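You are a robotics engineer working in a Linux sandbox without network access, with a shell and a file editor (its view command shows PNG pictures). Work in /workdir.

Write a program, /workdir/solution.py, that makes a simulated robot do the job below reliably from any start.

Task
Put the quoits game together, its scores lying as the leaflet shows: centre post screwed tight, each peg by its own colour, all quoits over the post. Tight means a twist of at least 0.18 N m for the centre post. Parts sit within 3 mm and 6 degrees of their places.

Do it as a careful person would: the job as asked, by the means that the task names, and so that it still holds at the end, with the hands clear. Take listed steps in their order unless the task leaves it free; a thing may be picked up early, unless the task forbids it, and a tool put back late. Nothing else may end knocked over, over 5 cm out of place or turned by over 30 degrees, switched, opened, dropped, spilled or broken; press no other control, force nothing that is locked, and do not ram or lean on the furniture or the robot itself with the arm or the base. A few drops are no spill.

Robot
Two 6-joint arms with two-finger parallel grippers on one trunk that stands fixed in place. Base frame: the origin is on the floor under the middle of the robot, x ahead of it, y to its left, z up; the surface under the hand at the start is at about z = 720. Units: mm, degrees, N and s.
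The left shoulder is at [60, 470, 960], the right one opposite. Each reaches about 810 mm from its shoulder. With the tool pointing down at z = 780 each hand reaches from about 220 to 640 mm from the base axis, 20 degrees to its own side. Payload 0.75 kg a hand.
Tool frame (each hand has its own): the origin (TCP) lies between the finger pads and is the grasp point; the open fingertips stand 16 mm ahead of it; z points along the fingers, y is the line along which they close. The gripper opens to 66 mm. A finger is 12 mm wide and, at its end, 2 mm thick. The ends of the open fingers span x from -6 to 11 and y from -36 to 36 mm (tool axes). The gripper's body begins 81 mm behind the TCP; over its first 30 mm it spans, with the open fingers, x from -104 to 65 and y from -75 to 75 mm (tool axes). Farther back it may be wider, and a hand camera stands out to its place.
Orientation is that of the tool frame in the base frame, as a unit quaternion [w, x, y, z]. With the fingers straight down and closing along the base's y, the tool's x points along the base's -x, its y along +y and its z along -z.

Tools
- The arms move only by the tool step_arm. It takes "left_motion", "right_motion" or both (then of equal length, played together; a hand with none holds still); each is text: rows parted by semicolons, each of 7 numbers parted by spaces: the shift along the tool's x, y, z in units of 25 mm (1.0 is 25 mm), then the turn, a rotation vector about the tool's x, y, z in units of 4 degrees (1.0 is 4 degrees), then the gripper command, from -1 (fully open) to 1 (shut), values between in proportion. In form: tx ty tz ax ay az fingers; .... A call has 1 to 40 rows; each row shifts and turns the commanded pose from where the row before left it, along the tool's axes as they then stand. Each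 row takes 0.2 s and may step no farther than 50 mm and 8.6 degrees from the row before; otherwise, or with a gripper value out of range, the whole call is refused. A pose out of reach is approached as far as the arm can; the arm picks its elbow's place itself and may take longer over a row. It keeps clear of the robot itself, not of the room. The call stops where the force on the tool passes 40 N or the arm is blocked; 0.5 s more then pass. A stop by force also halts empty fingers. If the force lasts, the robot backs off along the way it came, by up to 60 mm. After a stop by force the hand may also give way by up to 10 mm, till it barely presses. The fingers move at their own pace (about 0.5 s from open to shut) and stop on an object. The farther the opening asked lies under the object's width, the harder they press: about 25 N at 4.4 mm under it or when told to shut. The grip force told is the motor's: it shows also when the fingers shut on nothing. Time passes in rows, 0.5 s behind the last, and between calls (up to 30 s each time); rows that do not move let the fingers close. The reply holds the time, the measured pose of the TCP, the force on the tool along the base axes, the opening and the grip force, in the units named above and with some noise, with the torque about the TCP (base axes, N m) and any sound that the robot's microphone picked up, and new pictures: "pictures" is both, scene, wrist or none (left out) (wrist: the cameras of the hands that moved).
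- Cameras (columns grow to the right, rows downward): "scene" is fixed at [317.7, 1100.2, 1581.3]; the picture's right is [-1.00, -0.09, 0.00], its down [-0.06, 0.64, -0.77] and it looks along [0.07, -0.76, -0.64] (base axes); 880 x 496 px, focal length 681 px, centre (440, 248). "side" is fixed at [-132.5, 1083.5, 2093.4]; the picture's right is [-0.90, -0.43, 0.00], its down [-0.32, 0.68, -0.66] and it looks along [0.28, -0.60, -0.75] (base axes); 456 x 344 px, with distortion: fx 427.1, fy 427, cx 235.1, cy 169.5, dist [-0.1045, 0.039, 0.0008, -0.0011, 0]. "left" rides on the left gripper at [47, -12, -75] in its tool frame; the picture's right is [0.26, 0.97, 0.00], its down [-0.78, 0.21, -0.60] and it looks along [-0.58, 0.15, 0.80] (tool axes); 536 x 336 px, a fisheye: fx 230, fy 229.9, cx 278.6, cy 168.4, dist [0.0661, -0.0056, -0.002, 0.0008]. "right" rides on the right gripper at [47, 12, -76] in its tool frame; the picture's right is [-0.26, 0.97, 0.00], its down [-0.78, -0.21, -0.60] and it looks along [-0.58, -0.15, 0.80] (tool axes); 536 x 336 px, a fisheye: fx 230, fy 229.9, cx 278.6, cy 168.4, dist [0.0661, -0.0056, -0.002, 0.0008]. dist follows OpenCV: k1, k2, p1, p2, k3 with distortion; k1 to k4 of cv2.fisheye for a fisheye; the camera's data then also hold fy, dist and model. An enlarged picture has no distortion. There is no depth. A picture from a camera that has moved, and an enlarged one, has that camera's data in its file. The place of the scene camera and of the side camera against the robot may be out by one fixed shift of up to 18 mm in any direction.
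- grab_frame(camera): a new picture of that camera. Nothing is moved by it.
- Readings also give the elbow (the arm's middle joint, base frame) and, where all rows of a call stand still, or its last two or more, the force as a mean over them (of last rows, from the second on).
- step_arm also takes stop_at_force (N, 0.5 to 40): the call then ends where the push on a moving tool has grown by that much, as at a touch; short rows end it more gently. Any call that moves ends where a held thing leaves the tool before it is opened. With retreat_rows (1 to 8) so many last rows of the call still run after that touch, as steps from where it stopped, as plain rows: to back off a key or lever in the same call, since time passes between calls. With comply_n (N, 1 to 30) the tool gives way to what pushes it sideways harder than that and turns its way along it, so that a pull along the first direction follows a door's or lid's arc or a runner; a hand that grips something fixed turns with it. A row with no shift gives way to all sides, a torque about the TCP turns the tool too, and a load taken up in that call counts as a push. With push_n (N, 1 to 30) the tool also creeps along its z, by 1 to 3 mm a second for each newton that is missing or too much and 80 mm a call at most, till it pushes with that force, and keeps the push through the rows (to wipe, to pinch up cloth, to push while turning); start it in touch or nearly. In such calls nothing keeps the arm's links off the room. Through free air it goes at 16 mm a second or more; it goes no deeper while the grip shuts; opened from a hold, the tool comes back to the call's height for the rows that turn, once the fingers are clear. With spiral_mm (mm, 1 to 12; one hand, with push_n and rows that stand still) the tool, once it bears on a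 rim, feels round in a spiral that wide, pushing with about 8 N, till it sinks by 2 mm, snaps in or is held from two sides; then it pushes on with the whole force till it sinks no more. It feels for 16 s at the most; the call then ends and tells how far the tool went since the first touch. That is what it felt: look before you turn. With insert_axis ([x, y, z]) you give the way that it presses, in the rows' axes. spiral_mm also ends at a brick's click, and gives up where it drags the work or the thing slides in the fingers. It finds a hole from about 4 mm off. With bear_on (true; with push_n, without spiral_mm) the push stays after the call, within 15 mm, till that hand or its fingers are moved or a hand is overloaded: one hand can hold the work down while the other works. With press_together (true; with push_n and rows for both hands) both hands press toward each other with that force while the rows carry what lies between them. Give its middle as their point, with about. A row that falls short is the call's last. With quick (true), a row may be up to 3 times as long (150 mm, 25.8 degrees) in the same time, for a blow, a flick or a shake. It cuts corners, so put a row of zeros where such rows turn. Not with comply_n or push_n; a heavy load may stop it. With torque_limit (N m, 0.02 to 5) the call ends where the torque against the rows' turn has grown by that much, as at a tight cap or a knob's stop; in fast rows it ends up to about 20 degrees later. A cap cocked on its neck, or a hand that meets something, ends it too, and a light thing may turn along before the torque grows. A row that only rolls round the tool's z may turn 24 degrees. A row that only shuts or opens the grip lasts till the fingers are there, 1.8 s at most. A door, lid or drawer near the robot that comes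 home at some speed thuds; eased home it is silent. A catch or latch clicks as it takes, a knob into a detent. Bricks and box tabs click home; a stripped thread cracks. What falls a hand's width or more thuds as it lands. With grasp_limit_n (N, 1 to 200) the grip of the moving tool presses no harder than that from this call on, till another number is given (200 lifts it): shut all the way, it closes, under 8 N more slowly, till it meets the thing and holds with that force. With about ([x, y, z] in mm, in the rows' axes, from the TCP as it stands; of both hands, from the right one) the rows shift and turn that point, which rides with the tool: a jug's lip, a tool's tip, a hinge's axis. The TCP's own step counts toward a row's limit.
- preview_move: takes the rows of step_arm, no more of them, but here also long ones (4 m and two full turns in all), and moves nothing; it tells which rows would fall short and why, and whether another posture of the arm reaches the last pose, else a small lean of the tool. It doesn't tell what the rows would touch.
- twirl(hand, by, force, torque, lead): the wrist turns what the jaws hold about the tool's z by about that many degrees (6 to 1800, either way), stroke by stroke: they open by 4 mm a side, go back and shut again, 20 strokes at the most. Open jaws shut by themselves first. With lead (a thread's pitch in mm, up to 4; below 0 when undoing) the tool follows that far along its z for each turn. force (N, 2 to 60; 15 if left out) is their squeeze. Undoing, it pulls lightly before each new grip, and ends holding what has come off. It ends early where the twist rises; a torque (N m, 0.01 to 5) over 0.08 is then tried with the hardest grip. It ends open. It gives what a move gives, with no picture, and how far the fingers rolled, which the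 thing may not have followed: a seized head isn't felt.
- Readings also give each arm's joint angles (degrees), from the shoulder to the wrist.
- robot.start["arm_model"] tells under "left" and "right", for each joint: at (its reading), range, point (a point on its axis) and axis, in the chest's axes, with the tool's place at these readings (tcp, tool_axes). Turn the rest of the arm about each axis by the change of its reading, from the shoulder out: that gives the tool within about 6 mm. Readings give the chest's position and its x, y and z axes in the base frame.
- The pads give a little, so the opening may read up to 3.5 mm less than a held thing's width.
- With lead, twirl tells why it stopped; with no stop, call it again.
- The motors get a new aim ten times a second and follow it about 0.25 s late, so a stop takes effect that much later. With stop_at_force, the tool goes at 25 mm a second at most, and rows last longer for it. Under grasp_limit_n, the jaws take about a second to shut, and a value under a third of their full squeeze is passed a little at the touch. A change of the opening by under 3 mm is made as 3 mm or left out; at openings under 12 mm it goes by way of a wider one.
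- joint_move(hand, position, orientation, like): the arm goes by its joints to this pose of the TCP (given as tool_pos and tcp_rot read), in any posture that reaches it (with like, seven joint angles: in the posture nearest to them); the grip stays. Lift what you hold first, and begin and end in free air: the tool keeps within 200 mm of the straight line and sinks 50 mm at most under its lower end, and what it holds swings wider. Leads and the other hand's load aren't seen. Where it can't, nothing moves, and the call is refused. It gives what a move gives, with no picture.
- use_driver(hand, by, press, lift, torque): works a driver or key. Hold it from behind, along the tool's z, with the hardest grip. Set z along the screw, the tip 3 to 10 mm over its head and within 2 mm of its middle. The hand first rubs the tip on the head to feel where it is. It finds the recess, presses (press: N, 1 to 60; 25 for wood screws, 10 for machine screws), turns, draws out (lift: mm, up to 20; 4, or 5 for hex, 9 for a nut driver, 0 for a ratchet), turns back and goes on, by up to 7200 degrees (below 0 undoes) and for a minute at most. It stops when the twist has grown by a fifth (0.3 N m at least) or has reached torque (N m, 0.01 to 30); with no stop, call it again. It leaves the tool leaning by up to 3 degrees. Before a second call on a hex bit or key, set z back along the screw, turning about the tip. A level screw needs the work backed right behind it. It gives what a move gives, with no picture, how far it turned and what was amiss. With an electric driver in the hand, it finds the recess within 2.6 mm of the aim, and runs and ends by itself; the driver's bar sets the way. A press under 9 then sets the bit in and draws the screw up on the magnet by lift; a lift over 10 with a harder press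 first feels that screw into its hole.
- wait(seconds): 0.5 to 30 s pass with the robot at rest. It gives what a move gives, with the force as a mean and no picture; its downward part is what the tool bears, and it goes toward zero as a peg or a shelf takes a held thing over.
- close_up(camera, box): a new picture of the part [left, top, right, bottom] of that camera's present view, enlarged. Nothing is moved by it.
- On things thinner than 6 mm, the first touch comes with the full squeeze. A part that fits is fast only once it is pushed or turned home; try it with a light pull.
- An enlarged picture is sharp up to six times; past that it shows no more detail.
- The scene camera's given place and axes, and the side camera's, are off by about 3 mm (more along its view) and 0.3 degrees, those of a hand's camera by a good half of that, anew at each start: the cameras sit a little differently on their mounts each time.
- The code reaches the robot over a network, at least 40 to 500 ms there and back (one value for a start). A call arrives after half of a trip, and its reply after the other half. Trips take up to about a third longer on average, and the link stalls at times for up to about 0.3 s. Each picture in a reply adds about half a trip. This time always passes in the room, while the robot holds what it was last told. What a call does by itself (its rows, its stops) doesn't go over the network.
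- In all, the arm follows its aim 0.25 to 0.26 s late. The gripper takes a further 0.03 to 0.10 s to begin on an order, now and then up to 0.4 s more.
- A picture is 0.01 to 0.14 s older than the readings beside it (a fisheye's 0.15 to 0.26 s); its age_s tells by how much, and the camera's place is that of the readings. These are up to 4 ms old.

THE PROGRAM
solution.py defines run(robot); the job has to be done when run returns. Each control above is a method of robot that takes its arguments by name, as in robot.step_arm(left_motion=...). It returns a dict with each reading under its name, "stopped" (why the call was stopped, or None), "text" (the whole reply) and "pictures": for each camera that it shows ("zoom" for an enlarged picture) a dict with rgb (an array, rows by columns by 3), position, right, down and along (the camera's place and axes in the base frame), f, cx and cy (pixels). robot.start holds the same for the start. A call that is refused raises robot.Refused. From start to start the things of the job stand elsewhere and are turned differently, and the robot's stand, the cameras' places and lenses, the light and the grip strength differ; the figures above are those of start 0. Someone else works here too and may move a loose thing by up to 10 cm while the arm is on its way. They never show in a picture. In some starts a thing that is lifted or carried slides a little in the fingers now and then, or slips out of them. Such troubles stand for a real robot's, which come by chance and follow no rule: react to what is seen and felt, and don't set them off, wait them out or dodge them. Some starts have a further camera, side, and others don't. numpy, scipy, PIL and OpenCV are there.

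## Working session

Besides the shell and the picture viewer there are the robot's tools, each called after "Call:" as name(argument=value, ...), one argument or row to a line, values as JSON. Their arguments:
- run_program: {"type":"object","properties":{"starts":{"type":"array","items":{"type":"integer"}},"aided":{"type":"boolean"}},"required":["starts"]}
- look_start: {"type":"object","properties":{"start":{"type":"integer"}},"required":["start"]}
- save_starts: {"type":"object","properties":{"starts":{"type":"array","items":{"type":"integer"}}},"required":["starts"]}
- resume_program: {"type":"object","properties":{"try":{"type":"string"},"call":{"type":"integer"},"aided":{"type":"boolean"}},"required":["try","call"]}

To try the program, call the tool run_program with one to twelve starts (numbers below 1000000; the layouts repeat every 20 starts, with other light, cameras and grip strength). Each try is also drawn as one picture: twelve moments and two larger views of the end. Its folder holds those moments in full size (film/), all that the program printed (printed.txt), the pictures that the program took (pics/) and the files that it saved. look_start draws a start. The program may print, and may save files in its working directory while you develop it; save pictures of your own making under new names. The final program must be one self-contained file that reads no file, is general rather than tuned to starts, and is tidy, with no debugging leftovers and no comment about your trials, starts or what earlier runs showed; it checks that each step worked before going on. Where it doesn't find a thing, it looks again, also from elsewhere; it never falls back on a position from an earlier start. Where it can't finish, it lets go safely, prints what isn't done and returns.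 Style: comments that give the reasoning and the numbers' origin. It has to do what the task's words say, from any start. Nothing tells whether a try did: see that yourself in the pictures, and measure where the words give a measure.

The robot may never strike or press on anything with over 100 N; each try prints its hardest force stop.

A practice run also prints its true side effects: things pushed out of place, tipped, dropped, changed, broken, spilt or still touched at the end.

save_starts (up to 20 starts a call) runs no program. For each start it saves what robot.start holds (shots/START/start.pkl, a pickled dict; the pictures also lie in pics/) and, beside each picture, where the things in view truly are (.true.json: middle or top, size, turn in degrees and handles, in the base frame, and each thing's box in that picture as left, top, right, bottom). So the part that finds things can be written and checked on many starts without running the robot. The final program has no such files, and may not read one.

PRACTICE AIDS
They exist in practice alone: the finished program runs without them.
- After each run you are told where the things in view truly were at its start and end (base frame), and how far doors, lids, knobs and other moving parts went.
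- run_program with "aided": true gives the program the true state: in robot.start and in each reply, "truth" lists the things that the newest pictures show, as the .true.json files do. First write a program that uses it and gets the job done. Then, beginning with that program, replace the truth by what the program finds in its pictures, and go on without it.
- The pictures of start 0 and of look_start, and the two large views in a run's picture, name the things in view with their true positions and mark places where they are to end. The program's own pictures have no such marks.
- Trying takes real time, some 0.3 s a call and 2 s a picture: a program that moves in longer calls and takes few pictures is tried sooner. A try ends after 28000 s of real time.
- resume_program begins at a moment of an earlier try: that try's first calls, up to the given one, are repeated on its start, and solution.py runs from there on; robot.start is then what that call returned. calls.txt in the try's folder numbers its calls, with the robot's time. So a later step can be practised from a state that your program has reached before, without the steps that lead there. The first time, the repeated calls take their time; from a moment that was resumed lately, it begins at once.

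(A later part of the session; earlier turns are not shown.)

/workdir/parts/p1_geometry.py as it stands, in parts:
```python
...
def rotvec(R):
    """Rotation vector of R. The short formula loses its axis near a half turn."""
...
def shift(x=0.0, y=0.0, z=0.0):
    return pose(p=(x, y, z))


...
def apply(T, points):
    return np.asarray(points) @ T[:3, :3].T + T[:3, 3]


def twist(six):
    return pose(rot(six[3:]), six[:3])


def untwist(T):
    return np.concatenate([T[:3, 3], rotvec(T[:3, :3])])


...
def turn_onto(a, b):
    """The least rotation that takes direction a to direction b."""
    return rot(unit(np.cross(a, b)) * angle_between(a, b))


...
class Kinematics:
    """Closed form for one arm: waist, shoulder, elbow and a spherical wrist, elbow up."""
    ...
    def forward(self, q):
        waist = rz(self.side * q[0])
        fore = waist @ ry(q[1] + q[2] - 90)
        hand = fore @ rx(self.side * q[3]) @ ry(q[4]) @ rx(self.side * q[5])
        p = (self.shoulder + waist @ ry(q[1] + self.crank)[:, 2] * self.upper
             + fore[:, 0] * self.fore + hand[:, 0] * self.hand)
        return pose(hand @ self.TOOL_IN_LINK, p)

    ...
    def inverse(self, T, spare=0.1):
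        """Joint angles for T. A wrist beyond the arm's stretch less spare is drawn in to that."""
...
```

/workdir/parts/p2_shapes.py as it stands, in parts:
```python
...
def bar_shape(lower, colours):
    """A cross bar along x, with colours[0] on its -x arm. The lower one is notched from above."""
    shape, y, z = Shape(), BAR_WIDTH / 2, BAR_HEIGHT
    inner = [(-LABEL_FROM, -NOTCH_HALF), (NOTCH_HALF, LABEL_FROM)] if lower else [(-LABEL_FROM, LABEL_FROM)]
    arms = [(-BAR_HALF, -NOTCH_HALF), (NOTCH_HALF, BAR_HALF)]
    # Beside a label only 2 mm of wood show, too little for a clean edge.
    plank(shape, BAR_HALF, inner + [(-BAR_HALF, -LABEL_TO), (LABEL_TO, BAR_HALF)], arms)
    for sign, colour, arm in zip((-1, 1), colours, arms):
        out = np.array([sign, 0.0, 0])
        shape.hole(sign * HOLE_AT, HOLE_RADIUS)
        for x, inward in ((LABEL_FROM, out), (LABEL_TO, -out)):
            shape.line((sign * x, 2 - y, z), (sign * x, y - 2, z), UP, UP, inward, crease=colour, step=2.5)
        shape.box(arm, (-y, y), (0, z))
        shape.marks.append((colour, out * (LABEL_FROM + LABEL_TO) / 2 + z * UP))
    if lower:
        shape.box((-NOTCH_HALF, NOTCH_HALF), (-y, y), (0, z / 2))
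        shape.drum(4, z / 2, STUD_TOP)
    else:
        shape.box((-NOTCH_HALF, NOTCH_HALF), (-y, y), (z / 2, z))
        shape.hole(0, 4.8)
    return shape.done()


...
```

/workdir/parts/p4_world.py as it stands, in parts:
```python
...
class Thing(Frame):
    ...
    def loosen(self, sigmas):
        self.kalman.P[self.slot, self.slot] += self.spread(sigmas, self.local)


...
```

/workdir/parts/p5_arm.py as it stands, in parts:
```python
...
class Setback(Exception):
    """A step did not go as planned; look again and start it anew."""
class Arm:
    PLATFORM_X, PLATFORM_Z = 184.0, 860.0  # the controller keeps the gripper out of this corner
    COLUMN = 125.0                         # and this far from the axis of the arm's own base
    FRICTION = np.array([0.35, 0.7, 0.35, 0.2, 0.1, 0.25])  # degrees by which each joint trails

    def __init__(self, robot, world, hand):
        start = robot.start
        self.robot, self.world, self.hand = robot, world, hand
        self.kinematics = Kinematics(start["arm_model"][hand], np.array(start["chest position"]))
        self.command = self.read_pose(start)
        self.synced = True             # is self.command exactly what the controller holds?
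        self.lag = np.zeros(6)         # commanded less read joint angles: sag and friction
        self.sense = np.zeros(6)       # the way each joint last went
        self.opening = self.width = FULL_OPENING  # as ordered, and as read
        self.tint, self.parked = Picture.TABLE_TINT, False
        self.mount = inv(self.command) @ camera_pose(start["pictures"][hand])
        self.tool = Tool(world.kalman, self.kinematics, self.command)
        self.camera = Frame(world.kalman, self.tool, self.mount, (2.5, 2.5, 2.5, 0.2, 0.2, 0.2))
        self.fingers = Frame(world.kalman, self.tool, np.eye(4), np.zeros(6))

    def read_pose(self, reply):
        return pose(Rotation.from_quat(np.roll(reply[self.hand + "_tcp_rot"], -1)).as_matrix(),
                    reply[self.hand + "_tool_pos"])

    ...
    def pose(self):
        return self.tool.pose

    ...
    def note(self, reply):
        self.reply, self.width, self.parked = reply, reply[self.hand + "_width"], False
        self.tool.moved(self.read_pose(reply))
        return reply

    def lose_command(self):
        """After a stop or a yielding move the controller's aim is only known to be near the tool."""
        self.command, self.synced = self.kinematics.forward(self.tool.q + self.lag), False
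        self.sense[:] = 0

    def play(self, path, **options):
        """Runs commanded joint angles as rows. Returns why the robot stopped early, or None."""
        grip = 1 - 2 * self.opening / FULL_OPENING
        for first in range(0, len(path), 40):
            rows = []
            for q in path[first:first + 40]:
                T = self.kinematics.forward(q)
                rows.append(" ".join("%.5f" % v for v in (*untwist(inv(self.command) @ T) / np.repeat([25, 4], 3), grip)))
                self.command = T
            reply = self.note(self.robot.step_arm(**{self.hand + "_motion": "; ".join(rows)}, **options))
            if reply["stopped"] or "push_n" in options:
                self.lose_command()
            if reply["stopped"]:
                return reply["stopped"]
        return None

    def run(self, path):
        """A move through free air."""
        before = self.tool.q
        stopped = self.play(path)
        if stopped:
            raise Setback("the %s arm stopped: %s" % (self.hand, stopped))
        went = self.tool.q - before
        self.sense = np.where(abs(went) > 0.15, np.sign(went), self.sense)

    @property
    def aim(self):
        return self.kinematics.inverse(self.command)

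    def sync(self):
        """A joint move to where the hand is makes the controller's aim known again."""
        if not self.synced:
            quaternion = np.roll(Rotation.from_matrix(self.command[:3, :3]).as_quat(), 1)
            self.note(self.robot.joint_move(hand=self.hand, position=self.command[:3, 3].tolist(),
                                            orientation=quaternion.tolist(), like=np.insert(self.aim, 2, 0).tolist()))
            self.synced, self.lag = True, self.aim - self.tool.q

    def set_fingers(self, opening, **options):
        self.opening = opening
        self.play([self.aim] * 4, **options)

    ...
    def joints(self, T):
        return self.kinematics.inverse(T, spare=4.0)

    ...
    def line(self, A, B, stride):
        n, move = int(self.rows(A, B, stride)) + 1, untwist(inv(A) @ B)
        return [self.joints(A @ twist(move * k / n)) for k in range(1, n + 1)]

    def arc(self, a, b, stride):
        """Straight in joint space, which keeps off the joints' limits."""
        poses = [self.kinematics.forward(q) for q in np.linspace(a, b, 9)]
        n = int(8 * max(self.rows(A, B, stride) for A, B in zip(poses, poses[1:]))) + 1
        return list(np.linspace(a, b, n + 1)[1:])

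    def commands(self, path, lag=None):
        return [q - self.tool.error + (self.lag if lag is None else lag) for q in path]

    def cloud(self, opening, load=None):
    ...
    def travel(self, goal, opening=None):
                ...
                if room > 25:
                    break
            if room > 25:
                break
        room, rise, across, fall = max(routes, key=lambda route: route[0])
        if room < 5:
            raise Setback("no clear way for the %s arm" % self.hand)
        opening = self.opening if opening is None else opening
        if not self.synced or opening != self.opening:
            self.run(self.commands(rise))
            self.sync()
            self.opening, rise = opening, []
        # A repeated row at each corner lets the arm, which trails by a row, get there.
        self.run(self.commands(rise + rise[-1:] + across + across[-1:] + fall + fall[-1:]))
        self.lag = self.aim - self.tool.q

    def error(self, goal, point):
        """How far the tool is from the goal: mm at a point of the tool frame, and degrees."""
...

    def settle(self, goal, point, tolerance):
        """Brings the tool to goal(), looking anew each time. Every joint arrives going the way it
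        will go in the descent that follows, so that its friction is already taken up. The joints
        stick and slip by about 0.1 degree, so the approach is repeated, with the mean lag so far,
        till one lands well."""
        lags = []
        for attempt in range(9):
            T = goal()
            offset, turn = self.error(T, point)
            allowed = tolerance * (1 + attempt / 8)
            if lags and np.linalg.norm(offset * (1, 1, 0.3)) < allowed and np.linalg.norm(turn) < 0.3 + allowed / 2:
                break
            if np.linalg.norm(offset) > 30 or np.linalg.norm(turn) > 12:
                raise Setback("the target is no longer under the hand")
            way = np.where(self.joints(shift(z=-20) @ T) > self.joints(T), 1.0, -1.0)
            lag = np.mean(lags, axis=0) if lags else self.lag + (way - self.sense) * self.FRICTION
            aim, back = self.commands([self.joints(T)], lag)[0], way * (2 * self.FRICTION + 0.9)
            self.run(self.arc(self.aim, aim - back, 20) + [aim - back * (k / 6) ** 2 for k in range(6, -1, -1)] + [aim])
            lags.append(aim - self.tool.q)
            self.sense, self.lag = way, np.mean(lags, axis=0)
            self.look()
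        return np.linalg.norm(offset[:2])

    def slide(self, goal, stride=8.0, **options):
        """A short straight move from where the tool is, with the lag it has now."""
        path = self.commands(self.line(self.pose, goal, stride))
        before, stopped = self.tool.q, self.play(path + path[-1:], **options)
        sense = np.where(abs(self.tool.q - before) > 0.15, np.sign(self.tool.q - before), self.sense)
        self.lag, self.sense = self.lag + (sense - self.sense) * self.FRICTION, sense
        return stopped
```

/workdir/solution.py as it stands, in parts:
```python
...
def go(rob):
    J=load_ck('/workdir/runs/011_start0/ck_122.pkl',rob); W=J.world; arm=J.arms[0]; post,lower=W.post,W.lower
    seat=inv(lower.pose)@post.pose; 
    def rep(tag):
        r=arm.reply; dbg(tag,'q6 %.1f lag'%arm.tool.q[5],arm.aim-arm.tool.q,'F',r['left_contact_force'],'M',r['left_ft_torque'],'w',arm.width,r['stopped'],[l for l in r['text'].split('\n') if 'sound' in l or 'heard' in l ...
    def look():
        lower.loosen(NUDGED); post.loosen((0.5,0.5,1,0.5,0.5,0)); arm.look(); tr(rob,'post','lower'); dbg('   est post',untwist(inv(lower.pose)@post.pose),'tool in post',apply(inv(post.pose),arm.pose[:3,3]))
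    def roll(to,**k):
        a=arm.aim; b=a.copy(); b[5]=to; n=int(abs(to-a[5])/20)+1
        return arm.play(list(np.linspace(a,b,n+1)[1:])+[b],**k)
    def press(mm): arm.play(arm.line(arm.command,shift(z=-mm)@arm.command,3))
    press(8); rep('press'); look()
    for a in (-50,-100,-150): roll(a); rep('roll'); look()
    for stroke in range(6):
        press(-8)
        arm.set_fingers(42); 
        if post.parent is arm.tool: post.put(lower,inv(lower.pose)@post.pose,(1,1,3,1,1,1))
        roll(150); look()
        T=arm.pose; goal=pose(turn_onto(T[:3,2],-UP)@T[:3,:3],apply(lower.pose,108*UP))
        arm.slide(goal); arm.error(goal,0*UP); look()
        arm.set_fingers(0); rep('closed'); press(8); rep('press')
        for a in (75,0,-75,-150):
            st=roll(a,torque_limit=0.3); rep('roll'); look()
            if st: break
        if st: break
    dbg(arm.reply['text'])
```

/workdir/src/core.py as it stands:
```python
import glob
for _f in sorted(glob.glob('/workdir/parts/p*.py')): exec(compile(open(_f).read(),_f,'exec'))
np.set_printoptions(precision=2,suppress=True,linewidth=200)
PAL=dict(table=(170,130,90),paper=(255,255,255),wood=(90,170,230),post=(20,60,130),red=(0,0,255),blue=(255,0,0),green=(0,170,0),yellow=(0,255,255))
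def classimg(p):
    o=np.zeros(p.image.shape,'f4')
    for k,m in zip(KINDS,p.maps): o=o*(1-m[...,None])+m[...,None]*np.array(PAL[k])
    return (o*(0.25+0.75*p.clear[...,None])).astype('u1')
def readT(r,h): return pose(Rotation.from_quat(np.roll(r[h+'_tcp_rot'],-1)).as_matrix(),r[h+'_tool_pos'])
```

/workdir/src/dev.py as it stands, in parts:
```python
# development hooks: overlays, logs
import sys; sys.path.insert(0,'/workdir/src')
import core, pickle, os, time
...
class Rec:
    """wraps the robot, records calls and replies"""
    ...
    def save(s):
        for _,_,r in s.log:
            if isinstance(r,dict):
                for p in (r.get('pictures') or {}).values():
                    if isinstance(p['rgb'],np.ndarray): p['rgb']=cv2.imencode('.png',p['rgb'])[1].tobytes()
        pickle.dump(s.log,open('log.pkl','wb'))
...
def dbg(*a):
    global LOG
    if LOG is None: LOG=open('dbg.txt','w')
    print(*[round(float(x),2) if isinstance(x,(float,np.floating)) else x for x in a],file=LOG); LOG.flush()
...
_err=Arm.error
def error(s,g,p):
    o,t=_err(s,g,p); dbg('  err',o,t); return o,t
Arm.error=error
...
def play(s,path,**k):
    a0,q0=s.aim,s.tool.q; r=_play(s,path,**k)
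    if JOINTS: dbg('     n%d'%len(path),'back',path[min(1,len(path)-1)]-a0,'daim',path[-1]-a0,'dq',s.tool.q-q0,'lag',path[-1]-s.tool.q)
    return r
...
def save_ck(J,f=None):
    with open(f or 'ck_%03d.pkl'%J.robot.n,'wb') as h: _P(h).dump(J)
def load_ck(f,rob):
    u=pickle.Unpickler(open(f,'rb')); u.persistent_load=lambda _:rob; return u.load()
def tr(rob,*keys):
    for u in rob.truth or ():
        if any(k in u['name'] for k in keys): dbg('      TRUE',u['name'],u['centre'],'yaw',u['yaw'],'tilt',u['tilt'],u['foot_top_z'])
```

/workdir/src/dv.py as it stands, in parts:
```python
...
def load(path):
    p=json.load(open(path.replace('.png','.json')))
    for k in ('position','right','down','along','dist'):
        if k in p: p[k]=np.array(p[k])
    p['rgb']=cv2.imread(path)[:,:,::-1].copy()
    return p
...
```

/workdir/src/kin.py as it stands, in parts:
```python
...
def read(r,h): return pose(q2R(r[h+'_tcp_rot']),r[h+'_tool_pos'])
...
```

```bash
cd /workdir && d=$(ls -d runs/* | tail -1); grep -v "look " $d/dbg.txt | sed 's/TRUE //; s/cross bar//; s/centre//' | awk '/lower/{l=$0; next} /post \[/ && !/est/{p=$0; next} /est post/{print l, p; next} {print}' | sed 's/  */ /g' | cut -c1-220
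```

```text
press q6 -1.0 lag [-0.11 0.85 0.54 -0.05 -0.37 0.17] F [-1.2, 0.0, 6.8] M [0.24, 0.07, -0.02] w 24.7 None []
 lower [401.0, 198.0, 739.0] yaw 165.0 tilt 0 [720.0, 758.0] post [401.0, 199.0, 800.0] yaw -135.0 tilt 0 [749.0, 852.0]
roll q6 -50.0 lag [-0.14 0.8 0.52 -0.45 -0.39 0.03] F [-2.3, 0.2, 9.8] M [0.04, 0.19, 0.14] w 24.7 None []
 lower [401.0, 198.0, 739.0] yaw 165.0 tilt 0 [720.0, 758.0] post [401.0, 198.0, 800.0] yaw 176.0 tilt 0 [749.0, 852.0]
roll q6 -99.7 lag [-0.21 0.74 0.55 -0.42 -0.75 -0.29] F [-4.3, 1.7, 7.6] M [-0.1, 0.13, 0.19] w 24.7 None []
 lower [401.0, 198.0, 739.0] yaw 165.0 tilt 0 [720.0, 758.0] post [401.0, 198.0, 800.0] yaw 126.0 tilt 0 [748.0, 851.0]
roll q6 -149.7 lag [-0.17 0.7 0.51 -0.17 -0.89 -0.3 ] F [-2.2, -0.5, 9.7] M [0.18, 0.22, 0.13] w 24.7 None []
 lower [401.0, 198.0, 739.0] yaw 165.0 tilt 0 [720.0, 758.0] post [401.0, 198.0, 800.0] yaw 76.0 tilt 0 [748.0, 851.0]
 lower [401.0, 198.0, 739.0] yaw 165.0 tilt 0 [720.0, 758.0] post [401.0, 198.0, 800.0] yaw 76.0 tilt 0 [748.0, 851.0]
 err [-0.57 -4.03 1.09] [-0.1 -0.24 0.12]
 lower [401.0, 198.0, 739.0] yaw 165.0 tilt 0 [720.0, 758.0] post [401.0, 198.0, 800.0] yaw 76.0 tilt 0 [748.0, 851.0]
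closed q6 150.2 lag [ 0.2 0.51 -0. -0.17 -0.09 0.66] F [-3.0, 2.6, 1.5] M [0.04, -0.06, -0.02] w 24.4 None []
press q6 150.2 lag [ 0.17 1.37 0.28 -0.21 -1.12 0.7 ] F [-6.7, 4.8, 14.0] M [0.08, 0.19, -0.01] w 24.4 None []
roll q6 75.1 lag [ 0.23 1.23 0.42 0.1 -0.17 -0.09] F [-2.1, 1.5, 10.0] M [0.14, 0.21, 0.12] w 24.4 None []
 lower [402.0, 198.0, 739.0] yaw 165.0 tilt 0 [720.0, 758.0] post [402.0, 198.0, 799.0] yaw 0.0 tilt 0 [748.0, 851.0]
roll q6 0.1 lag [-0.07 1.16 0.52 -0.51 0.29 -0.13] F [-0.8, -0.9, 6.5] M [-0.05, 0.17, 0.11] w 24.4 None []
 lower [402.0, 198.0, 739.0] yaw 165.0 tilt 0 [720.0, 758.0] post [402.0, 198.0, 799.0] yaw -75.0 tilt 0 [748.0, 851.0]
roll q6 -74.8 lag [-0.43 1.09 0.5 -0.61 -0.3 -0.17] F [-4.6, -0.6, 13.3] M [-0.09, 0.1, 0.14] w 24.4 None []
 lower [402.0, 198.0, 739.0] yaw 165.0 tilt 0 [720.0, 758.0] post [402.0, 198.0, 799.0] yaw -151.0 tilt 0 [747.0, 850.0]
roll q6 -149.6 lag [-0.35 1.11 0.32 -0.11 -1.02 -0.42] F [-5.3, 3.2, 15.9] M [-0.04, -0.07, 0.15] w 24.4 None []
 lower [402.0, 198.0, 739.0] yaw 165.0 tilt 0 [720.0, 758.0] post [402.0, 198.0, 799.0] yaw 134.0 tilt 0 [747.0, 850.0]
 lower [402.0, 198.0, 739.0] yaw 164.0 tilt 0 [720.0, 758.0] post [402.0, 198.0, 799.0] yaw 133.0 tilt 0 [747.0, 850.0]
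 err [ 2.24 -2.81 3.19] [-0.57 -0.63 -0.04]
 lower [402.0, 198.0, 739.0] yaw 164.0 tilt 0 [720.0, 758.0] post [402.0, 198.0, 799.0] yaw 133.0 tilt 0 [747.0, 850.0]
closed q6 149.8 lag [-0.06 0.27 -0.03 -0.22 0.01 0.26] F [-2.0, 1.6, 0.4] M [-0.17, 0.01, -0.06] w 24.4 None []
press q6 149.9 lag [-0.06 1.11 0.3 -0.13 -1.17 0.27] F [-5.9, 4.4, 12.4] M [0.06, 0.29, -0.06] w 24.4 None []
roll q6 74.7 lag [ 0.13 1.07 0.34 -0.2 -0.21 0.28] F [-2.0, 1.5, 6.4] M [0.16, 0.12, 0.11] w 24.4 None []
 lower [402.0, 199.0, 739.0] yaw 165.0 tilt 0 [720.0, 758.0] post [402.0, 199.0, 798.0] yaw 60.0 tilt 0 [747.0, 850.0]
roll q6 0.1 lag [-0.19 0.88 0.61 -0.58 0. -0.05] F [-1.8, -1.3, 6.4] M [-0.17, -0.03, 0.1] w 24.4 None []
 lower [402.0, 199.0, 739.0] yaw 165.0 tilt 0 [720.0, 758.0] post [402.0, 199.0, 798.0] yaw -14.0 tilt 0 [747.0, 850.0]
roll q6 -75.1 lag [-0.53 0.85 0.51 -0.64 -0.51 0.14] F [-4.9, 0.8, 9.4] M [-0.05, -0.1, 0.07] w 24.4 None []
 lower [402.0, 199.0, 739.0] yaw 165.0 tilt 0 [720.0, 758.0] post [402.0, 199.0, 798.0] yaw -90.0 tilt 0 [746.0, 849.0]
roll q6 -149.9 lag [-0.34 0.81 0.49 -0.21 -1.04 -0.07] F [-3.5, 1.1, 12.8] M [0.14, 0.26, 0.19] w 24.4 None []
 lower [403.0, 198.0, 739.0] yaw 164.0 tilt 0 [720.0, 758.0] post [403.0, 198.0, 798.0] yaw -164.0 tilt 0 [746.0, 849.0]
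 lower [403.0, 198.0, 739.0] yaw 164.0 tilt 0 [720.0, 758.0] post [403.0, 198.0, 798.0] yaw -164.0 tilt 0 [746.0, 849.0]
 err [ 3.54 -3.27 5.03] [-0.88 -0.73 0.06]
 lower [403.0, 198.0, 739.0] yaw 164.0 tilt 0 [720.0, 758.0] post [403.0, 198.0, 798.0] yaw -164.0 tilt 0 [746.0, 849.0]
closed q6 149.3 lag [-0.16 0.12 -0.14 -0.16 -0.1 0.33] F [-3.6, 3.4, -0.3] M [-0.08, -0.08, -0.08] w 24.6 None []
press q6 149.4 lag [-0.12 0.98 0.17 -0.21 -1.27 0.37] F [-5.0, 5.0, 10.0] M [0.1, 0.28, -0.1] w 24.6 None []
roll q6 74.6 lag [ 0.15 0.86 0.25 -0.24 0.06 0.35] F [-1.2, 1.1, 7.3] M [0.09, 0.07, 0.12] w 24.6 None []
 lower [402.0, 199.0, 739.0] yaw 164.0 tilt 0 [720.0, 758.0] post [402.0, 199.0, 797.0] yaw 123.0 tilt 0 [746.0, 849.0]
roll q6 -0.0 lag [-0.16 0.69 0.47 -0.59 0.05 0.01] F [-0.8, -1.5, 4.0] M [0.06, 0.22, 0.11] w 24.6 None []
 lower [401.0, 201.0, 739.0] yaw 165.0 tilt 0 [720.0, 758.0] post [401.0, 201.0, 797.0] yaw 49.0 tilt 0 [746.0, 849.0]
roll q6 -74.7 lag [-0.65 0.57 0.52 -0.64 -0.74 -0.35] F [-4.9, -0.9, 11.3] M [-0.05, 0.02, 0.19] w 24.6 None []
 lower [402.0, 201.0, 739.0] yaw 164.0 tilt 0 [720.0, 758.0] post [402.0, 201.0, 797.0] yaw -26.0 tilt 0 [745.0, 848.0]
roll q6 -149.8 lag [-0.27 0.58 0.36 -0.21 -0.87 -0.21] F [-2.6, 1.5, 11.1] M [0.04, 0.12, 0.19] w 24.4 None []
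 lower [405.0, 200.0, 739.0] yaw 164.0 tilt 0 [720.0, 758.0] post [405.0, 200.0, 797.0] yaw -100.0 tilt 0 [745.0, 848.0]
 lower [405.0, 200.0, 739.0] yaw 164.0 tilt 0 [720.0, 758.0] post [405.0, 200.0, 797.0] yaw -100.0 tilt 0 [745.0, 848.0]
 err [ 4. -4.4 6.79] [-1.08 -1.09 -0.2 ]
 lower [405.0, 200.0, 739.0] yaw 164.0 tilt 0 [720.0, 758.0] post [405.0, 200.0, 797.0] yaw -100.0 tilt 0 [745.0, 848.0]
closed q6 149.5 lag [-0.07 -0.17 -0.08 -0.19 0.07 0.27] F [-1.8, 2.1, 0.4] M [-0.11, -0.14, 0.06] w 24.7 None []
press q6 149.5 lag [-0.05 0.75 0.12 -0.23 -0.94 0.37] F [-3.8, 3.0, 6.8] M [0.1, 0.25, 0.04] w 24.7 None []
roll q6 75.0 lag [ 0.25 0.59 0.29 -0.3 0.19 -0.04] F [-3.4, 3.2, 2.3] M [-0.21, -0.17, 0.08] w 24.7 None []
 lower [403.0, 200.0, 739.0] yaw 163.0 tilt 0 [720.0, 758.0] post [403.0, 200.0, 796.0] yaw -173.0 tilt 0 [745.0, 848.0]
roll q6 0.5 lag [-0.31 0.54 0.34 -0.32 0.31 -0.47] F [-0.6, -1.8, 2.4] M [-0.21, 0.1, 0.09] w 24.7 None []
 lower [402.0, 204.0, 739.0] yaw 163.0 tilt 0 [720.0, 758.0] post [402.0, 204.0, 796.0] yaw 112.0 tilt 0 [745.0, 848.0]
roll q6 -74.8 lag [-0.63 0.48 0.26 -0.48 -0.4 -0.19] F [-2.8, -1.1, 3.8] M [0.05, 0.08, 0.16] w 24.7 None []
 lower [405.0, 204.0, 739.0] yaw 163.0 tilt 0 [720.0, 758.0] post [405.0, 204.0, 796.0] yaw 37.0 tilt 0 [744.0, 847.0]
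roll q6 -150.0 lag [-0.21 0.4 0.25 -0.08 -0.75 -0.03] F [-4.1, 1.9, 7.0] M [0.21, 0.12, 0.11] w 24.7 None []
 lower [409.0, 202.0, 739.0] yaw 162.0 tilt 0 [720.0, 758.0] post [409.0, 202.0, 796.0] yaw -38.0 tilt 0 [744.0, 847.0]
 lower [409.0, 202.0, 739.0] yaw 162.0 tilt 0 [720.0, 758.0] post [409.0, 202.0, 796.0] yaw -38.0 tilt 0 [744.0, 847.0]
 err [ 4.72 -5.76 8.51] [-1.3 -1.09 -0.44]
 lower [409.0, 202.0, 739.0] yaw 162.0 tilt 0 [720.0, 758.0] post [409.0, 202.0, 796.0] yaw -38.0 tilt 0 [744.0, 847.0]
closed q6 149.7 lag [-0.03 -0.2 -0.31 -0. 0.17 -0.06] F [0.2, -0.6, -1.2] M [0.09, 0.08, 0.03] w 24.4 None []
press q6 149.7 lag [-0.01 0.65 0.02 -0.13 -0.42 0.08] F [-4.9, 2.8, 4.1] M [0.06, 0.2, 0.0] w 24.4 None []
roll q6 75.3 lag [ 0.21 0.5 0.18 -0.15 -0.11 -0.26] F [-2.2, 2.2, 1.5] M [-0.1, -0.13, 0.12] w 24.4 None []
 lower [403.0, 203.0, 739.0] yaw 160.0 tilt 0 [720.0, 758.0] post [403.0, 203.0, 796.0] yaw -113.0 tilt 0 [744.0, 847.0]
roll q6 0.3 lag [-0.16 0.43 0.25 -0.4 -0.27 -0.29] F [-4.3, 1.2, 1.8] M [-0.03, -0.02, 0.15] w 22.8 None []
 lower [398.0, 214.0, 739.0] yaw 138.0 tilt 0 [720.0, 758.0] post [398.0, 214.0, 796.0] yaw -162.0 tilt 0 [744.0, 847.0]
roll q6 -46.4 lag [-0.22 0.51 0.33 -0.46 0.24 0.55] F [-0.3, 0.0, -0.2] M [0.05, 0.06, -0.09] w 0.0 stopped in row 3 (left hand): the held thing left the tool; the commanded pose is now the measured one []
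 lower [397.0, 231.0, 739.0] yaw 138.0 tilt 0 [720.0, 758.0] post [397.0, 231.0, 795.0] yaw -162.0 tilt 0 [744.0, 847.0]
clock: 296.7
left_tool_pos: [406.8, 197.8, 818.4]
left_tcp_rot: [0.014, 0.692, 0.721, 0.023]
left_contact_force: [-0.3, 0.0, -0.2]
left_ft_torque: [0.05, 0.06, -0.09]
left_width: 0.0
left_grip_force: 18.7
left_joint angles: [39.3, 28.1, 0.0, 98.5, -3.2, 51.7, -46.5]
left_elbow: [209.8, 347.0, 1197.1]
right_tool_pos: [300.1, -533.2, 997.1]
right_tcp_rot: [0.003, 0.02, 0.999, 0.041]
right_contact_force: [1.6, 0.2, 0.4]
right_ft_torque: [0.06, 0.09, 0.02]
right_width: 66.0
right_grip_force: 0.0
right_joint angles: [-18.4, -18.8, 0.0, 121.8, 4.6, 78.3, -17.2]
right_elbow: [22.2, -457.2, 1262.8]
left joints allow a turn about the tool's z of: [130.0, -220.0]
chest position: [0.1, -0.1, 960.2]
chest axes: [[1.0, 0.0, 0.0], [0.0, 1.0, 0.0], [0.0, 0.0, 1.0]]
stopped in row 3 (left hand): the held thing left the tool; the commanded pose is now the measured one
```

```bash
cd /workdir && cat > src/t_stiff.py <<'E'
import sys; sys.path.insert(0,'/workdir/src')
from core import *
import pickle
def series(f,hand):
    L=pickle.load(open(f,'rb')); st=L[0][2]
    return L,st
def rows(f,hand,cmd=None,K=None):
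    L,st=series(f,hand); out=[]
    K=K or Kinematics(st['arm_model'][hand],np.array(st['chest position']))
    cmd=readT(st,hand) if cmd is None else cmd
    for n,k,r in L[1:]:
        if n=='step_arm' and hand+'_motion' in k:
            if cmd is not None:
                for row in k[hand+'_motion'].split(';'):
                    v=np.array(row.split(),float); cmd=cmd@twist(v[:6]*np.repeat([25,4],3))
            if r['stopped'] or 'push_n' in k: cmd=None
            if cmd is not None:
                T=readT(r,hand); q=K.inverse(T); lag=K.inverse(cmd)-q
                J=np.array([np.concatenate([(K.forward(q+0.01*e)[:3,3]-T[:3,3])/1000,np.radians(rotvec(K.forward(q+0.01*e)[:3,:3]@T[:3,:3].T))])/np.radians(0.01) for e in np.eye(6)])
                out.append((q,lag,J@np.array(r[hand+'_contact_force']+r[hand+'_ft_torque']),r[hand+'_contact_force']))
        elif n=='joint_move' and k['hand']==hand: cmd=pose(Rotation.from_quat(np.roll(k['orientation'],-1)).as_matrix(),k['position'])
        elif n=='twirl': cmd=None
    return out,K
import dev
A,K=rows('runs/011_start0/log.pkl','left')
J=dev.load_ck('runs/011_start0/ck_122.pkl',None)
B,_=rows('runs/013_start0/log.pkl','left',J.arms[0].command,K)
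for name,S in (('011',A),('013',B)):
    q,lag,tau,F=[np.array(x) for x in zip(*S)]
    for j in range(6):
        p=np.polyfit(lag[:,j],tau[:,j],1); print(name,j,'slope Nm/deg %.3f off %.3f res %.3f  lag range %.2f %.2f'%(p[0],p[1],np.std(tau[:,j]-np.polyval(p,lag[:,j])),lag[:,j].min(),lag[:,j].max()))
E
python3 src/t_stiff.py
```

```text
011 0 slope Nm/deg -0.608 off 0.030 res 0.327  lag range -0.81 0.43
011 1 slope Nm/deg -0.777 off -0.809 res 1.672  lag range -2.78 0.82
011 2 slope Nm/deg -1.912 off -0.101 res 1.526  lag range -1.43 1.53
011 3 slope Nm/deg -0.103 off 0.051 res 0.178  lag range -1.37 0.73
011 4 slope Nm/deg -0.605 off 0.085 res 0.986  lag range -1.65 0.50
011 5 slope Nm/deg -0.074 off 0.000 res 0.048  lag range -0.96 1.25
013 0 slope Nm/deg -1.339 off 0.084 res 0.277  lag range -0.65 0.28
013 1 slope Nm/deg -3.087 off -0.301 res 1.106  lag range -0.48 1.37
013 2 slope Nm/deg -3.200 off 0.381 res 0.752  lag range -0.41 0.61
013 3 slope Nm/deg -0.656 off 0.031 res 0.149  lag range -0.64 0.10
013 4 slope Nm/deg -1.066 off 0.146 res 0.350  lag range -1.27 0.42
013 5 slope Nm/deg -0.211 off 0.071 res 0.052  lag range -0.47 0.73
```

```bash
cd /workdir && cat >> src/t_stiff.py <<'E'
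print()
for name,S in (('011',A),('013',B)):
    q,lag,tau,F=[np.array(x) for x in zip(*S)]
    near=np.abs(np.diff(q[:,:5],axis=0)).max(1)<5
    dl,dt=np.diff(lag,axis=0)[near],np.diff(tau,axis=0)[near]
    for j in range(6):
        k=(dl[:,j]@dt[:,j])/(dl[:,j]@dl[:,j]); k2=(dt[:,j]@dt[:,j])/(dl[:,j]@dt[:,j]); print(name,j,near.sum(),'slope %.2f %.2f res %.3f'%(k,k2,np.std(dt[:,j]-k*dl[:,j])))
q,lag,tau,F=[np.array(x) for x in zip(*A)]
for i in range(40,75): print(q[i].round(0),lag[i],tau[i],F[i])
E
python3 src/t_stiff.py | tail -48
```

```text
011 0 90 slope -0.34 -10.18 res 0.441
011 1 90 slope -2.19 -9.04 res 1.513
011 2 90 slope -3.05 -5.67 res 1.190
011 3 90 slope -0.15 -4.93 res 0.201
011 4 90 slope -0.75 -9.43 res 0.884
011 5 90 slope -0.09 -0.36 res 0.052
013 0 51 slope -1.72 -3.14 res 0.336
013 1 51 slope -3.48 -5.78 res 1.146
013 2 51 slope -2.44 -13.88 res 0.935
013 3 51 slope -0.60 -1.80 res 0.180
013 4 51 slope -1.00 -1.40 res 0.404
013 5 51 slope -0.17 -0.46 res 0.066
[ 28.  34. 116. -19.  53. -11.] [-0.2   0.69 -0.32 -0.56 -0.09  0.69] [ 0.13  0.22  2.13  0.31  1.26 -0.09] [-5.2  1.4  3.6]
[ 28.  34. 116. -19.  53. -11.] [-0.2   0.62 -0.21 -0.54 -0.02  0.66] [ 0.17  0.15  1.41  0.13  0.81 -0.1 ] [-3.5  0.9  2.3]
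[ 28.  28. 116. -18.  59. -12.] [-0.22 -0.5   0.29 -0.53  0.36  0.29] [ 0.33  0.66 -1.12  0.1  -1.14  0.08] [ 2.9 -2.2 -4.8]
[ 42.  25. 118. -45.  85. 159.] [ 0.3  -0.52  0.58 -0.27  0.29  0.66] [ 0.32  0.56 -1.69 -0.52 -1.42 -0.05] [ 5.8 -2.6 -4.2]
[ 42.  32. 119. -45.  79. 165.] [0.29 0.56 0.48 0.   0.17 0.34] [-0.22 -0.26 -0.25 -0.34  0.15 -0.05] [1.5 0.4 0.9]
[ 42.  33. 119. -45.  78. 165.] [-0.25  0.69 -0.18 -0.2   0.22  0.61] [-0.48  0.3   1.64  0.48  0.85 -0.07] [-3.6  2.6  1.8]
[ 42.  37. 118. -45.  77. 166.] [-0.02  0.79  0.07 -0.21 -0.43  0.87] [-0.15 -1.56  1.47  0.43  1.86 -0.17] [-4.6  1.4  9.4]
[ 42.  37. 118. -45.  76. 166.] [-0.06  0.75  0.05 -0.26  0.2   0.72] [-0.25 -0.06  0.92  0.22  0.7  -0.05] [-2.   1.3  2.2]
[ 42.  26. 118. -45.  84. 160.] [-0.02 -0.55  0.81 -0.08  0.28  0.1 ] [ 0.91  0.16 -1.61 -0.24 -1.23  0.08] [ 3.2 -3.8 -3.1]
[ 42.  23. 118. -44.  86. 158.] [-0.22 -0.73  0.53  0.08  0.35 -0.12] [ 0.29  0.61 -0.52 -0.01 -0.9   0.05] [ 1.7 -1.2 -3.5]
[ 12.  -7. 130.  -2.  55.  16.] [-0.16 -0.45  0.52 -0.66 -0.13  0.14] [ 0.4  -0.1  -1.86  0.23 -1.11  0.04] [ 5.3 -2.6 -0.7]
[ 12.   2. 135.  -2.  39.  15.] [ 0.43  0.34  0.71 -1.2  -0.39  1.08] [-0.21 -0.69 -1.09 -0.06 -0.3   0.02] [1.9 0.3 1.9]
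[ 12.   4. 135.  -2.  39.  16.] [-0.17  0.47  0.49 -1.04  0.    0.87] [ 0.36 -0.72 -0.79  0.21 -0.18  0.06] [ 0.5 -1.6  2.2]
[ 12.   9. 136.  -2.  32.  16.] [-0.27  0.39  0.44 -1.37  0.09  1.16] [-0.07 -0.83 -1.19 -0.07 -0.35 -0.02] [ 2.  -0.1  2. ]
[ 12.   9. 136.  -2.  32.  16.] [-0.3   0.36  0.38 -1.15  0.15  0.71] [ 0.01 -1.61 -1.59  0.01 -0.27 -0.03] [ 1.8 -0.3  5.1]
[ 12.   2. 135.  -2.  42.  17.] [ 0.12 -0.62 -0.48 -1.36  0.24  1.25] [0.25 1.2  1.15 0.17 0.08 0.05] [-1.1 -0.9 -4.3]
[39. 18. 94. -3. 65.  1.] [ 0.29  0.47 -0.48 -0.07 -0.01 -0.43] [-0.38  1.06  2.82  0.02  1.49  0.11] [-5.6  5.2 -1.8]
[40. 23. 98. -2. 55. -1.] [ 0.21  0.44  0.55  0.46 -0.37 -0.5 ] [-0.12 -1.23 -0.97 -0.11 -0.15 -0.01] [ 0.8 -0.3  2.7]
[40. 23. 99. -1. 55. -1.] [-0.18  0.53  0.2  -0.17  0.24  0.12] [ 0.15 -0.83 -0.69  0.03 -0.2  -0.  ] [ 0.2 -0.6  1.6]
[40. 24. 98. -2. 55. -1.] [-0.26  0.49  0.47  0.05 -0.16 -0.01] [ 0.53 -1.02 -1.11  0.24 -0.29  0.08] [ 0.5 -2.2  2.1]
[40. 25. 99. -2. 54. -1.] [-0.12  0.45  0.33  0.01  0.07  0.03] [-0.14 -1.1  -0.83 -0.04 -0.12  0.01] [ 0.7 -0.2  2.4]
[40. 25. 99. -2. 53. -1.] [-0.07  0.48  0.41 -0.1   0.04  0.14] [ 0.19 -0.71 -0.97  0.03 -0.31 -0.  ] [ 1.3 -1.6  1.3]
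[40. 26. 99. -2. 52. -1.] [-0.08  0.48  0.54 -0.09 -0.1   0.11] [ 0.18 -0.91 -1.    0.07 -0.3   0.02] [ 1.  -1.4  1.7]
[15. 28. 82. -3. 68. 95.] [-0.14 -0.32 -1.36  0.15  0.33  0.13] [-0.    0.78  2.68  0.07  1.65 -0.05] [-8.2  2.2 -0.5]
[15. 34. 84. -3. 59. 95.] [-0.1  -0.5   0.11  0.16 -0.32 -0.07] [-0.26 -0.9  -0.89 -0.17 -0.24 -0.05] [1.7 0.2 1.6]
[16. 34. 85. -3. 58. 95.] [-0.25 -0.48 -0.11 -0.14  0.01  0.32] [ 0.08 -1.07 -0.98 -0.03 -0.27 -0.02] [ 1.4 -0.5  1.9]
[15. 34. 85. -3. 58. 95.] [-0.22 -0.48 -0.01 -0.15 -0.03  0.47] [ 0.28 -0.98 -0.91  0.1  -0.23 -0.01] [ 1.3 -0.9  1.8]
[15. 37. 87. -3. 54. 95.] [-0.19 -0.29 -0.33 -0.04  0.17  0.31] [-0.11 -1.18 -1.1  -0.1  -0.3  -0.07] [ 1.9 -0.1  2. ]
[15. 37. 87. -3. 53. 95.] [-0.21 -0.26 -0.42  0.09  0.29  0.05] [ 0.38 -1.23 -0.85  0.09 -0.17 -0.06] [ 0.5 -0.8  2.3]
[15. 34. 86. -3. 60. 95.] [-0.25 -1.91 -0.96 -0.04 -0.03  0.38] [ 0.34  2.74  1.76  0.13  0.14 -0.01] [-1.2 -0.4 -5.6]
[36. 44. 53. -4. 80. 10.] [ 0.27 -0.4  -1.36 -0.18  0.02 -0.32] [-0.59  1.27  3.12 -0.14  2.37  0.06] [-9.4  7.6 -0.9]
[37. 49. 58. -5. 70. 10.] [ 0.26 -0.75 -0.26 -0.    0.07 -0.32] [ 0.13 -0.94 -0.61  0.04 -0.14  0.04] [ 0.2 -0.5  1.5]
[37. 49. 59. -5. 71. 10.] [-0.35 -0.76 -0.45  0.02 -0.35  0.22] [ 0.04  0.66  2.11  0.09  1.57 -0.04] [-6.7  4.7  0.7]
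[37. 48. 59. -5. 70. 10.] [-0.26 -0.49 -0.44 -0.17  0.39  0.35] [ 0.26 -1.33 -1.18  0.03 -0.4  -0.04] [ 1.7 -1.7  2. ]
[37. 48. 59. -5. 71.  9.] [-0.21 -0.68 -0.46 -0.1  -0.09  0.57] [ 0.36 -0.08  1.07  0.17  0.97 -0.02] [-4.6  2.5  1.3]
```

```bash
cd /workdir && python3 - <<'E'
p='parts/p5_arm.py'; s=open(p).read()
def rep(a,b):
    global s
    assert s.count(a)==1,(s.count(a),a); s=s.replace(a,b)
rep('''    FRICTION = np.array([0.35, 0.7, 0.35, 0.2, 0.1, 0.25])  # degrees by which each joint trails
''','''    # Each joint is a spring with friction; both were read off its lag behind the command.
    STIFFNESS = np.array([0.75, 4.6, 4.0, 0.18, 0.65, 0.18])  # N m for each degree
    FRICTION = np.array([0.3, 0.55, 0.35, 0.2, 0.1, 0.25])    # degrees by which it trails
''')
rep('''        self.synced = True             # is self.command exactly what the controller holds?
        self.lag = np.zeros(6)         # commanded less read joint angles: sag and friction
        self.sense = np.zeros(6)       # the way each joint last went
''','''        self.sag = np.zeros(6)         # commanded less read joint angles, were there no friction
''')
a=s.index("    def lose_command"); b=s.index("    def set_fingers")
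s=s[:a]+'''    def play(self, path, **options):
        """Runs commanded joint angles as rows. Returns why the robot stopped early, or None."""
        grip = 1 - 2 * self.opening / FULL_OPENING
        for first in range(0, len(path), 40):
            rows = []
            for q in path[first:first + 40]:
                T = self.kinematics.forward(q)
                rows.append(" ".join("%.6f" % v for v in (*untwist(inv(self.command) @ T) / np.repeat([25, 4], 3), grip)))
                self.command = T
            reply = self.note(self.robot.step_arm(**{self.hand + "_motion": "; ".join(rows)}, **options))
            if reply["stopped"] or "push_n" in options:
                self.command = self.read_pose(reply)  # the controller starts anew from where the tool is
            if reply["stopped"]:
                return reply["stopped"]
        return None

    def run(self, path):
        """A move through free air. The joints that moved in its last rows show their sag."""
        stopped = self.play(path)
        if stopped:
            raise Setback("the %s arm stopped: %s" % (self.hand, stopped))
        went = path[-1] - path[max(0, len(path) - 6)]
        sag = self.aim - self.tool.q - np.sign(went) * self.FRICTION
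        self.sag = np.where(abs(went) > 2 * self.FRICTION + 0.3, sag, np.clip(self.sag, *(self.aim - self.tool.q + np.outer((-1, 1), self.FRICTION))))

    @property
    def aim(self):
        return self.kinematics.inverse(self.command)

'''+s[b:]
rep('''    def commands(self, path, lag=None):
        return [q - self.tool.error + (self.lag if lag is None else lag) for q in path]
''','''    def commands(self, path, way=0.0):
        """What to command for true joint angles, with each joint going that way (-1 to 1)."""
        return [q - self.tool.error + self.sag + way * self.FRICTION for q in path]
''')
rep('''        if not self.synced or opening != self.opening:
            self.run(self.commands(rise))
            self.sync()
            self.opening, rise = opening, []''','''        if opening != self.opening:
            self.run(self.commands(rise))
            self.opening, rise = opening, []''')
rep('''        self.lag = self.aim - self.tool.q

    def error''','''
    def error''')
a=s.index("    def settle")
s=s[:a]+'''    def settle(self, goal, point, tolerance):
        """Brings the tool to goal(), looking anew each time. Every joint arrives going the way it
        will go in the descent that follows, so that its friction is already taken up. The joints
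        stick and slip by about 0.1 degree, so the approach is repeated, with the mean sag so far,
        till one lands well."""
        sags = []
        for attempt in range(9):
            T = goal()
            offset, turn = self.error(T, point)
            allowed = tolerance * (1 + attempt / 8)
            if sags and np.linalg.norm(offset * (1, 1, 0.3)) < allowed and np.linalg.norm(turn) < 0.3 + allowed / 2:
                break
            if np.linalg.norm(offset) > 30 or np.linalg.norm(turn) > 12:
                raise Setback("the target is no longer under the hand")
            way = np.where(self.joints(shift(z=-20) @ T) > self.joints(T) - 0.01, 1.0, -1.0)
            aim, back = self.commands([self.joints(T)], way)[0], way * (2 * self.FRICTION + 0.9)
            self.run(self.arc(self.aim, aim - back, 20) + [aim - back * (k / 6) ** 2 for k in range(6, -1, -1)] + [aim])
            sags.append(aim - self.tool.q - way * self.FRICTION)
            self.sag = np.mean(sags, axis=0)
            self.look()

    def straight(self, goal, stride):
        """Commands for a short straight move. A joint that hardly has to turn is left at ease."""
        path = self.line(self.pose, goal, stride)
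        return self.commands(path + path[-1:], np.clip((path[-1] - self.joints(self.pose)) / 0.4, -1, 1))

    def slide(self, goal, stride=8.0):
        self.run(self.straight(goal, stride))

    def strain(self, force, point):
        """Degrees by which the joints give when a point of the tool frame presses down with that force."""
        heights = [apply(self.kinematics.forward(self.tool.q + self.tool.error + 0.01 * e), point)[2] for e in np.eye(6)]
        levers = (apply(self.pose, point)[2] - np.array(heights)) / np.radians(0.01) / 1000
        return force * levers / self.STIFFNESS
'''
open(p,'w').write(s)
E
cat > solution.py <<'E'
import sys; sys.path.insert(0,'/workdir/src')
from dev import *
def run(robot):
    rob=Rec(robot)
    try: go(rob)
    finally: rob.save()
def go(rob):
    J=load_ck('/workdir/runs/011_start0/ck_122.pkl',rob); W=J.world; arm=J.arms[0]; post,lower=W.post,W.lower
    for a in J.arms: a.sag=a.lag-a.sense*a.FRICTION
    def rep(tag):
        r=arm.reply; dbg(tag,'q6 %.1f lag'%arm.tool.q[5],arm.aim-arm.tool.q,'F',r['left_contact_force'],'M',r['left_ft_torque'],'w',arm.width,r['stopped'],[l for l in r['text'].split('\n') if 'sound' in l or 'heard' in l])
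    def look():
        lower.loosen(NUDGED); post.loosen((0.5,0.5,1,0.5,0.5,0)); arm.look(); tr(rob,'post','lower'); dbg('   est post',untwist(inv(lower.pose)@post.pose),'tool in post',apply(inv(post.pose),arm.pose[:3,3]))
    def roll(to,step=20,**k):
        a=arm.aim; b=a.copy(); b[5]=to; n=int(abs(to-a[5])/step)+1
        return arm.play(list(np.linspace(a,b,n+1)[1:])+[b],**k)
    def press(F): a=arm.aim; arm.play(list(np.linspace(a,a+arm.strain(F,(0,0,0)),5)[1:]))
    arm.play(arm.straight(shift(z=-3)@arm.pose,3)); rep('down')
    press(15); rep('press'); look()
    roll(-150); rep('roll'); look()
    for stroke in range(7):
        press(-15); rep('unpress')
        arm.set_fingers(60); 
        if post.parent is arm.tool: post.put(lower,inv(lower.pose)@post.pose,(1,1,3,1,1,1))
        roll(150); look()
        def goal(h=0): T=arm.pose; return pose(turn_onto(T[:3,2],-UP)@T[:3,:3],apply(lower.pose,(103+h)*UP))
        if np.linalg.norm(arm.error(goal(),0*UP)[0][:2])>1.5:
            arm.slide(goal(45)); arm.look(); arm.settle(lambda:goal(45),0*UP,1.0); arm.slide(goal()); look(); arm.error(goal(),0*UP)
        arm.set_fingers(0); rep('closed'); press(15); rep('press')
        st=roll(-150,torque_limit=0.3); rep('roll'); look()
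        if st: break
    dbg(arm.reply['text'])
    save_ck(J)
    press(15); rep('press')
    for k in range(8):
        st=roll(arm.aim[5]-3,1); rep('more'); tr(rob,'post','lower')
    look()
E
```

```text
(no output)
```

Call:
resume_program(
  try="011_start0",
  call=122,
  aided=true,
)

```text
start 0: the program ran to its end; ended at 308 s after 65 calls; force stops 0; side effects: qt post is still touched; picture: runs/014_start0/film.png
truly, at the start (base frame, mm): lower cross bar middle [369.0, 209.0, 739.0], turned 39.0 degrees; upper cross bar middle [477.0, -68.0, 732.0], turned 92.0 degrees; red quoit peg middle [531.0, 349.0, 772.0], turned -91.0 degrees; blue quoit peg middle [532.0, 453.0, 772.0], turned -91.0 degrees; green quoit peg middle [530.0, 297.0, 772.0], turned -91.0 degrees; yellow quoit peg middle [531.0, 401.0, 772.0], turned -91.0 degrees; rope quoit middle [300.0, -295.0, 727.0], turned -121.0 degrees; rope quoit middle [420.0, -275.0, 727.0], turned -90.0 degrees; rope quoit middle [560.0, -363.0, 727.0], turned 111.0 degrees; centre post middle [328.0, 406.0, 733.0], turned 123.0 degrees
truly, at the end (base frame, mm): lower cross bar middle [366.0, 192.0, 739.0], turned 152.0 degrees; upper cross bar middle [365.0, 192.0, 732.0], turned -118.0 degrees; red quoit peg middle [531.0, 349.0, 772.0], turned -91.0 degrees; blue quoit peg middle [532.0, 453.0, 772.0], turned -91.0 degrees; green quoit peg middle [530.0, 297.0, 772.0], turned -91.0 degrees; yellow quoit peg middle [531.0, 401.0, 772.0], turned -91.0 degrees; rope quoit middle [300.0, -295.0, 727.0], turned -121.0 degrees; rope quoit middle [420.0, -275.0, 727.0], turned -90.0 degrees; rope quoit middle [560.0, -363.0, 727.0], turned 111.0 degrees; centre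 post middle [366.0, 192.0, 796.0], turned -147.0 degrees; leaflet middle [765.0, 44.0, 853.0], turned -103.0 degrees
```

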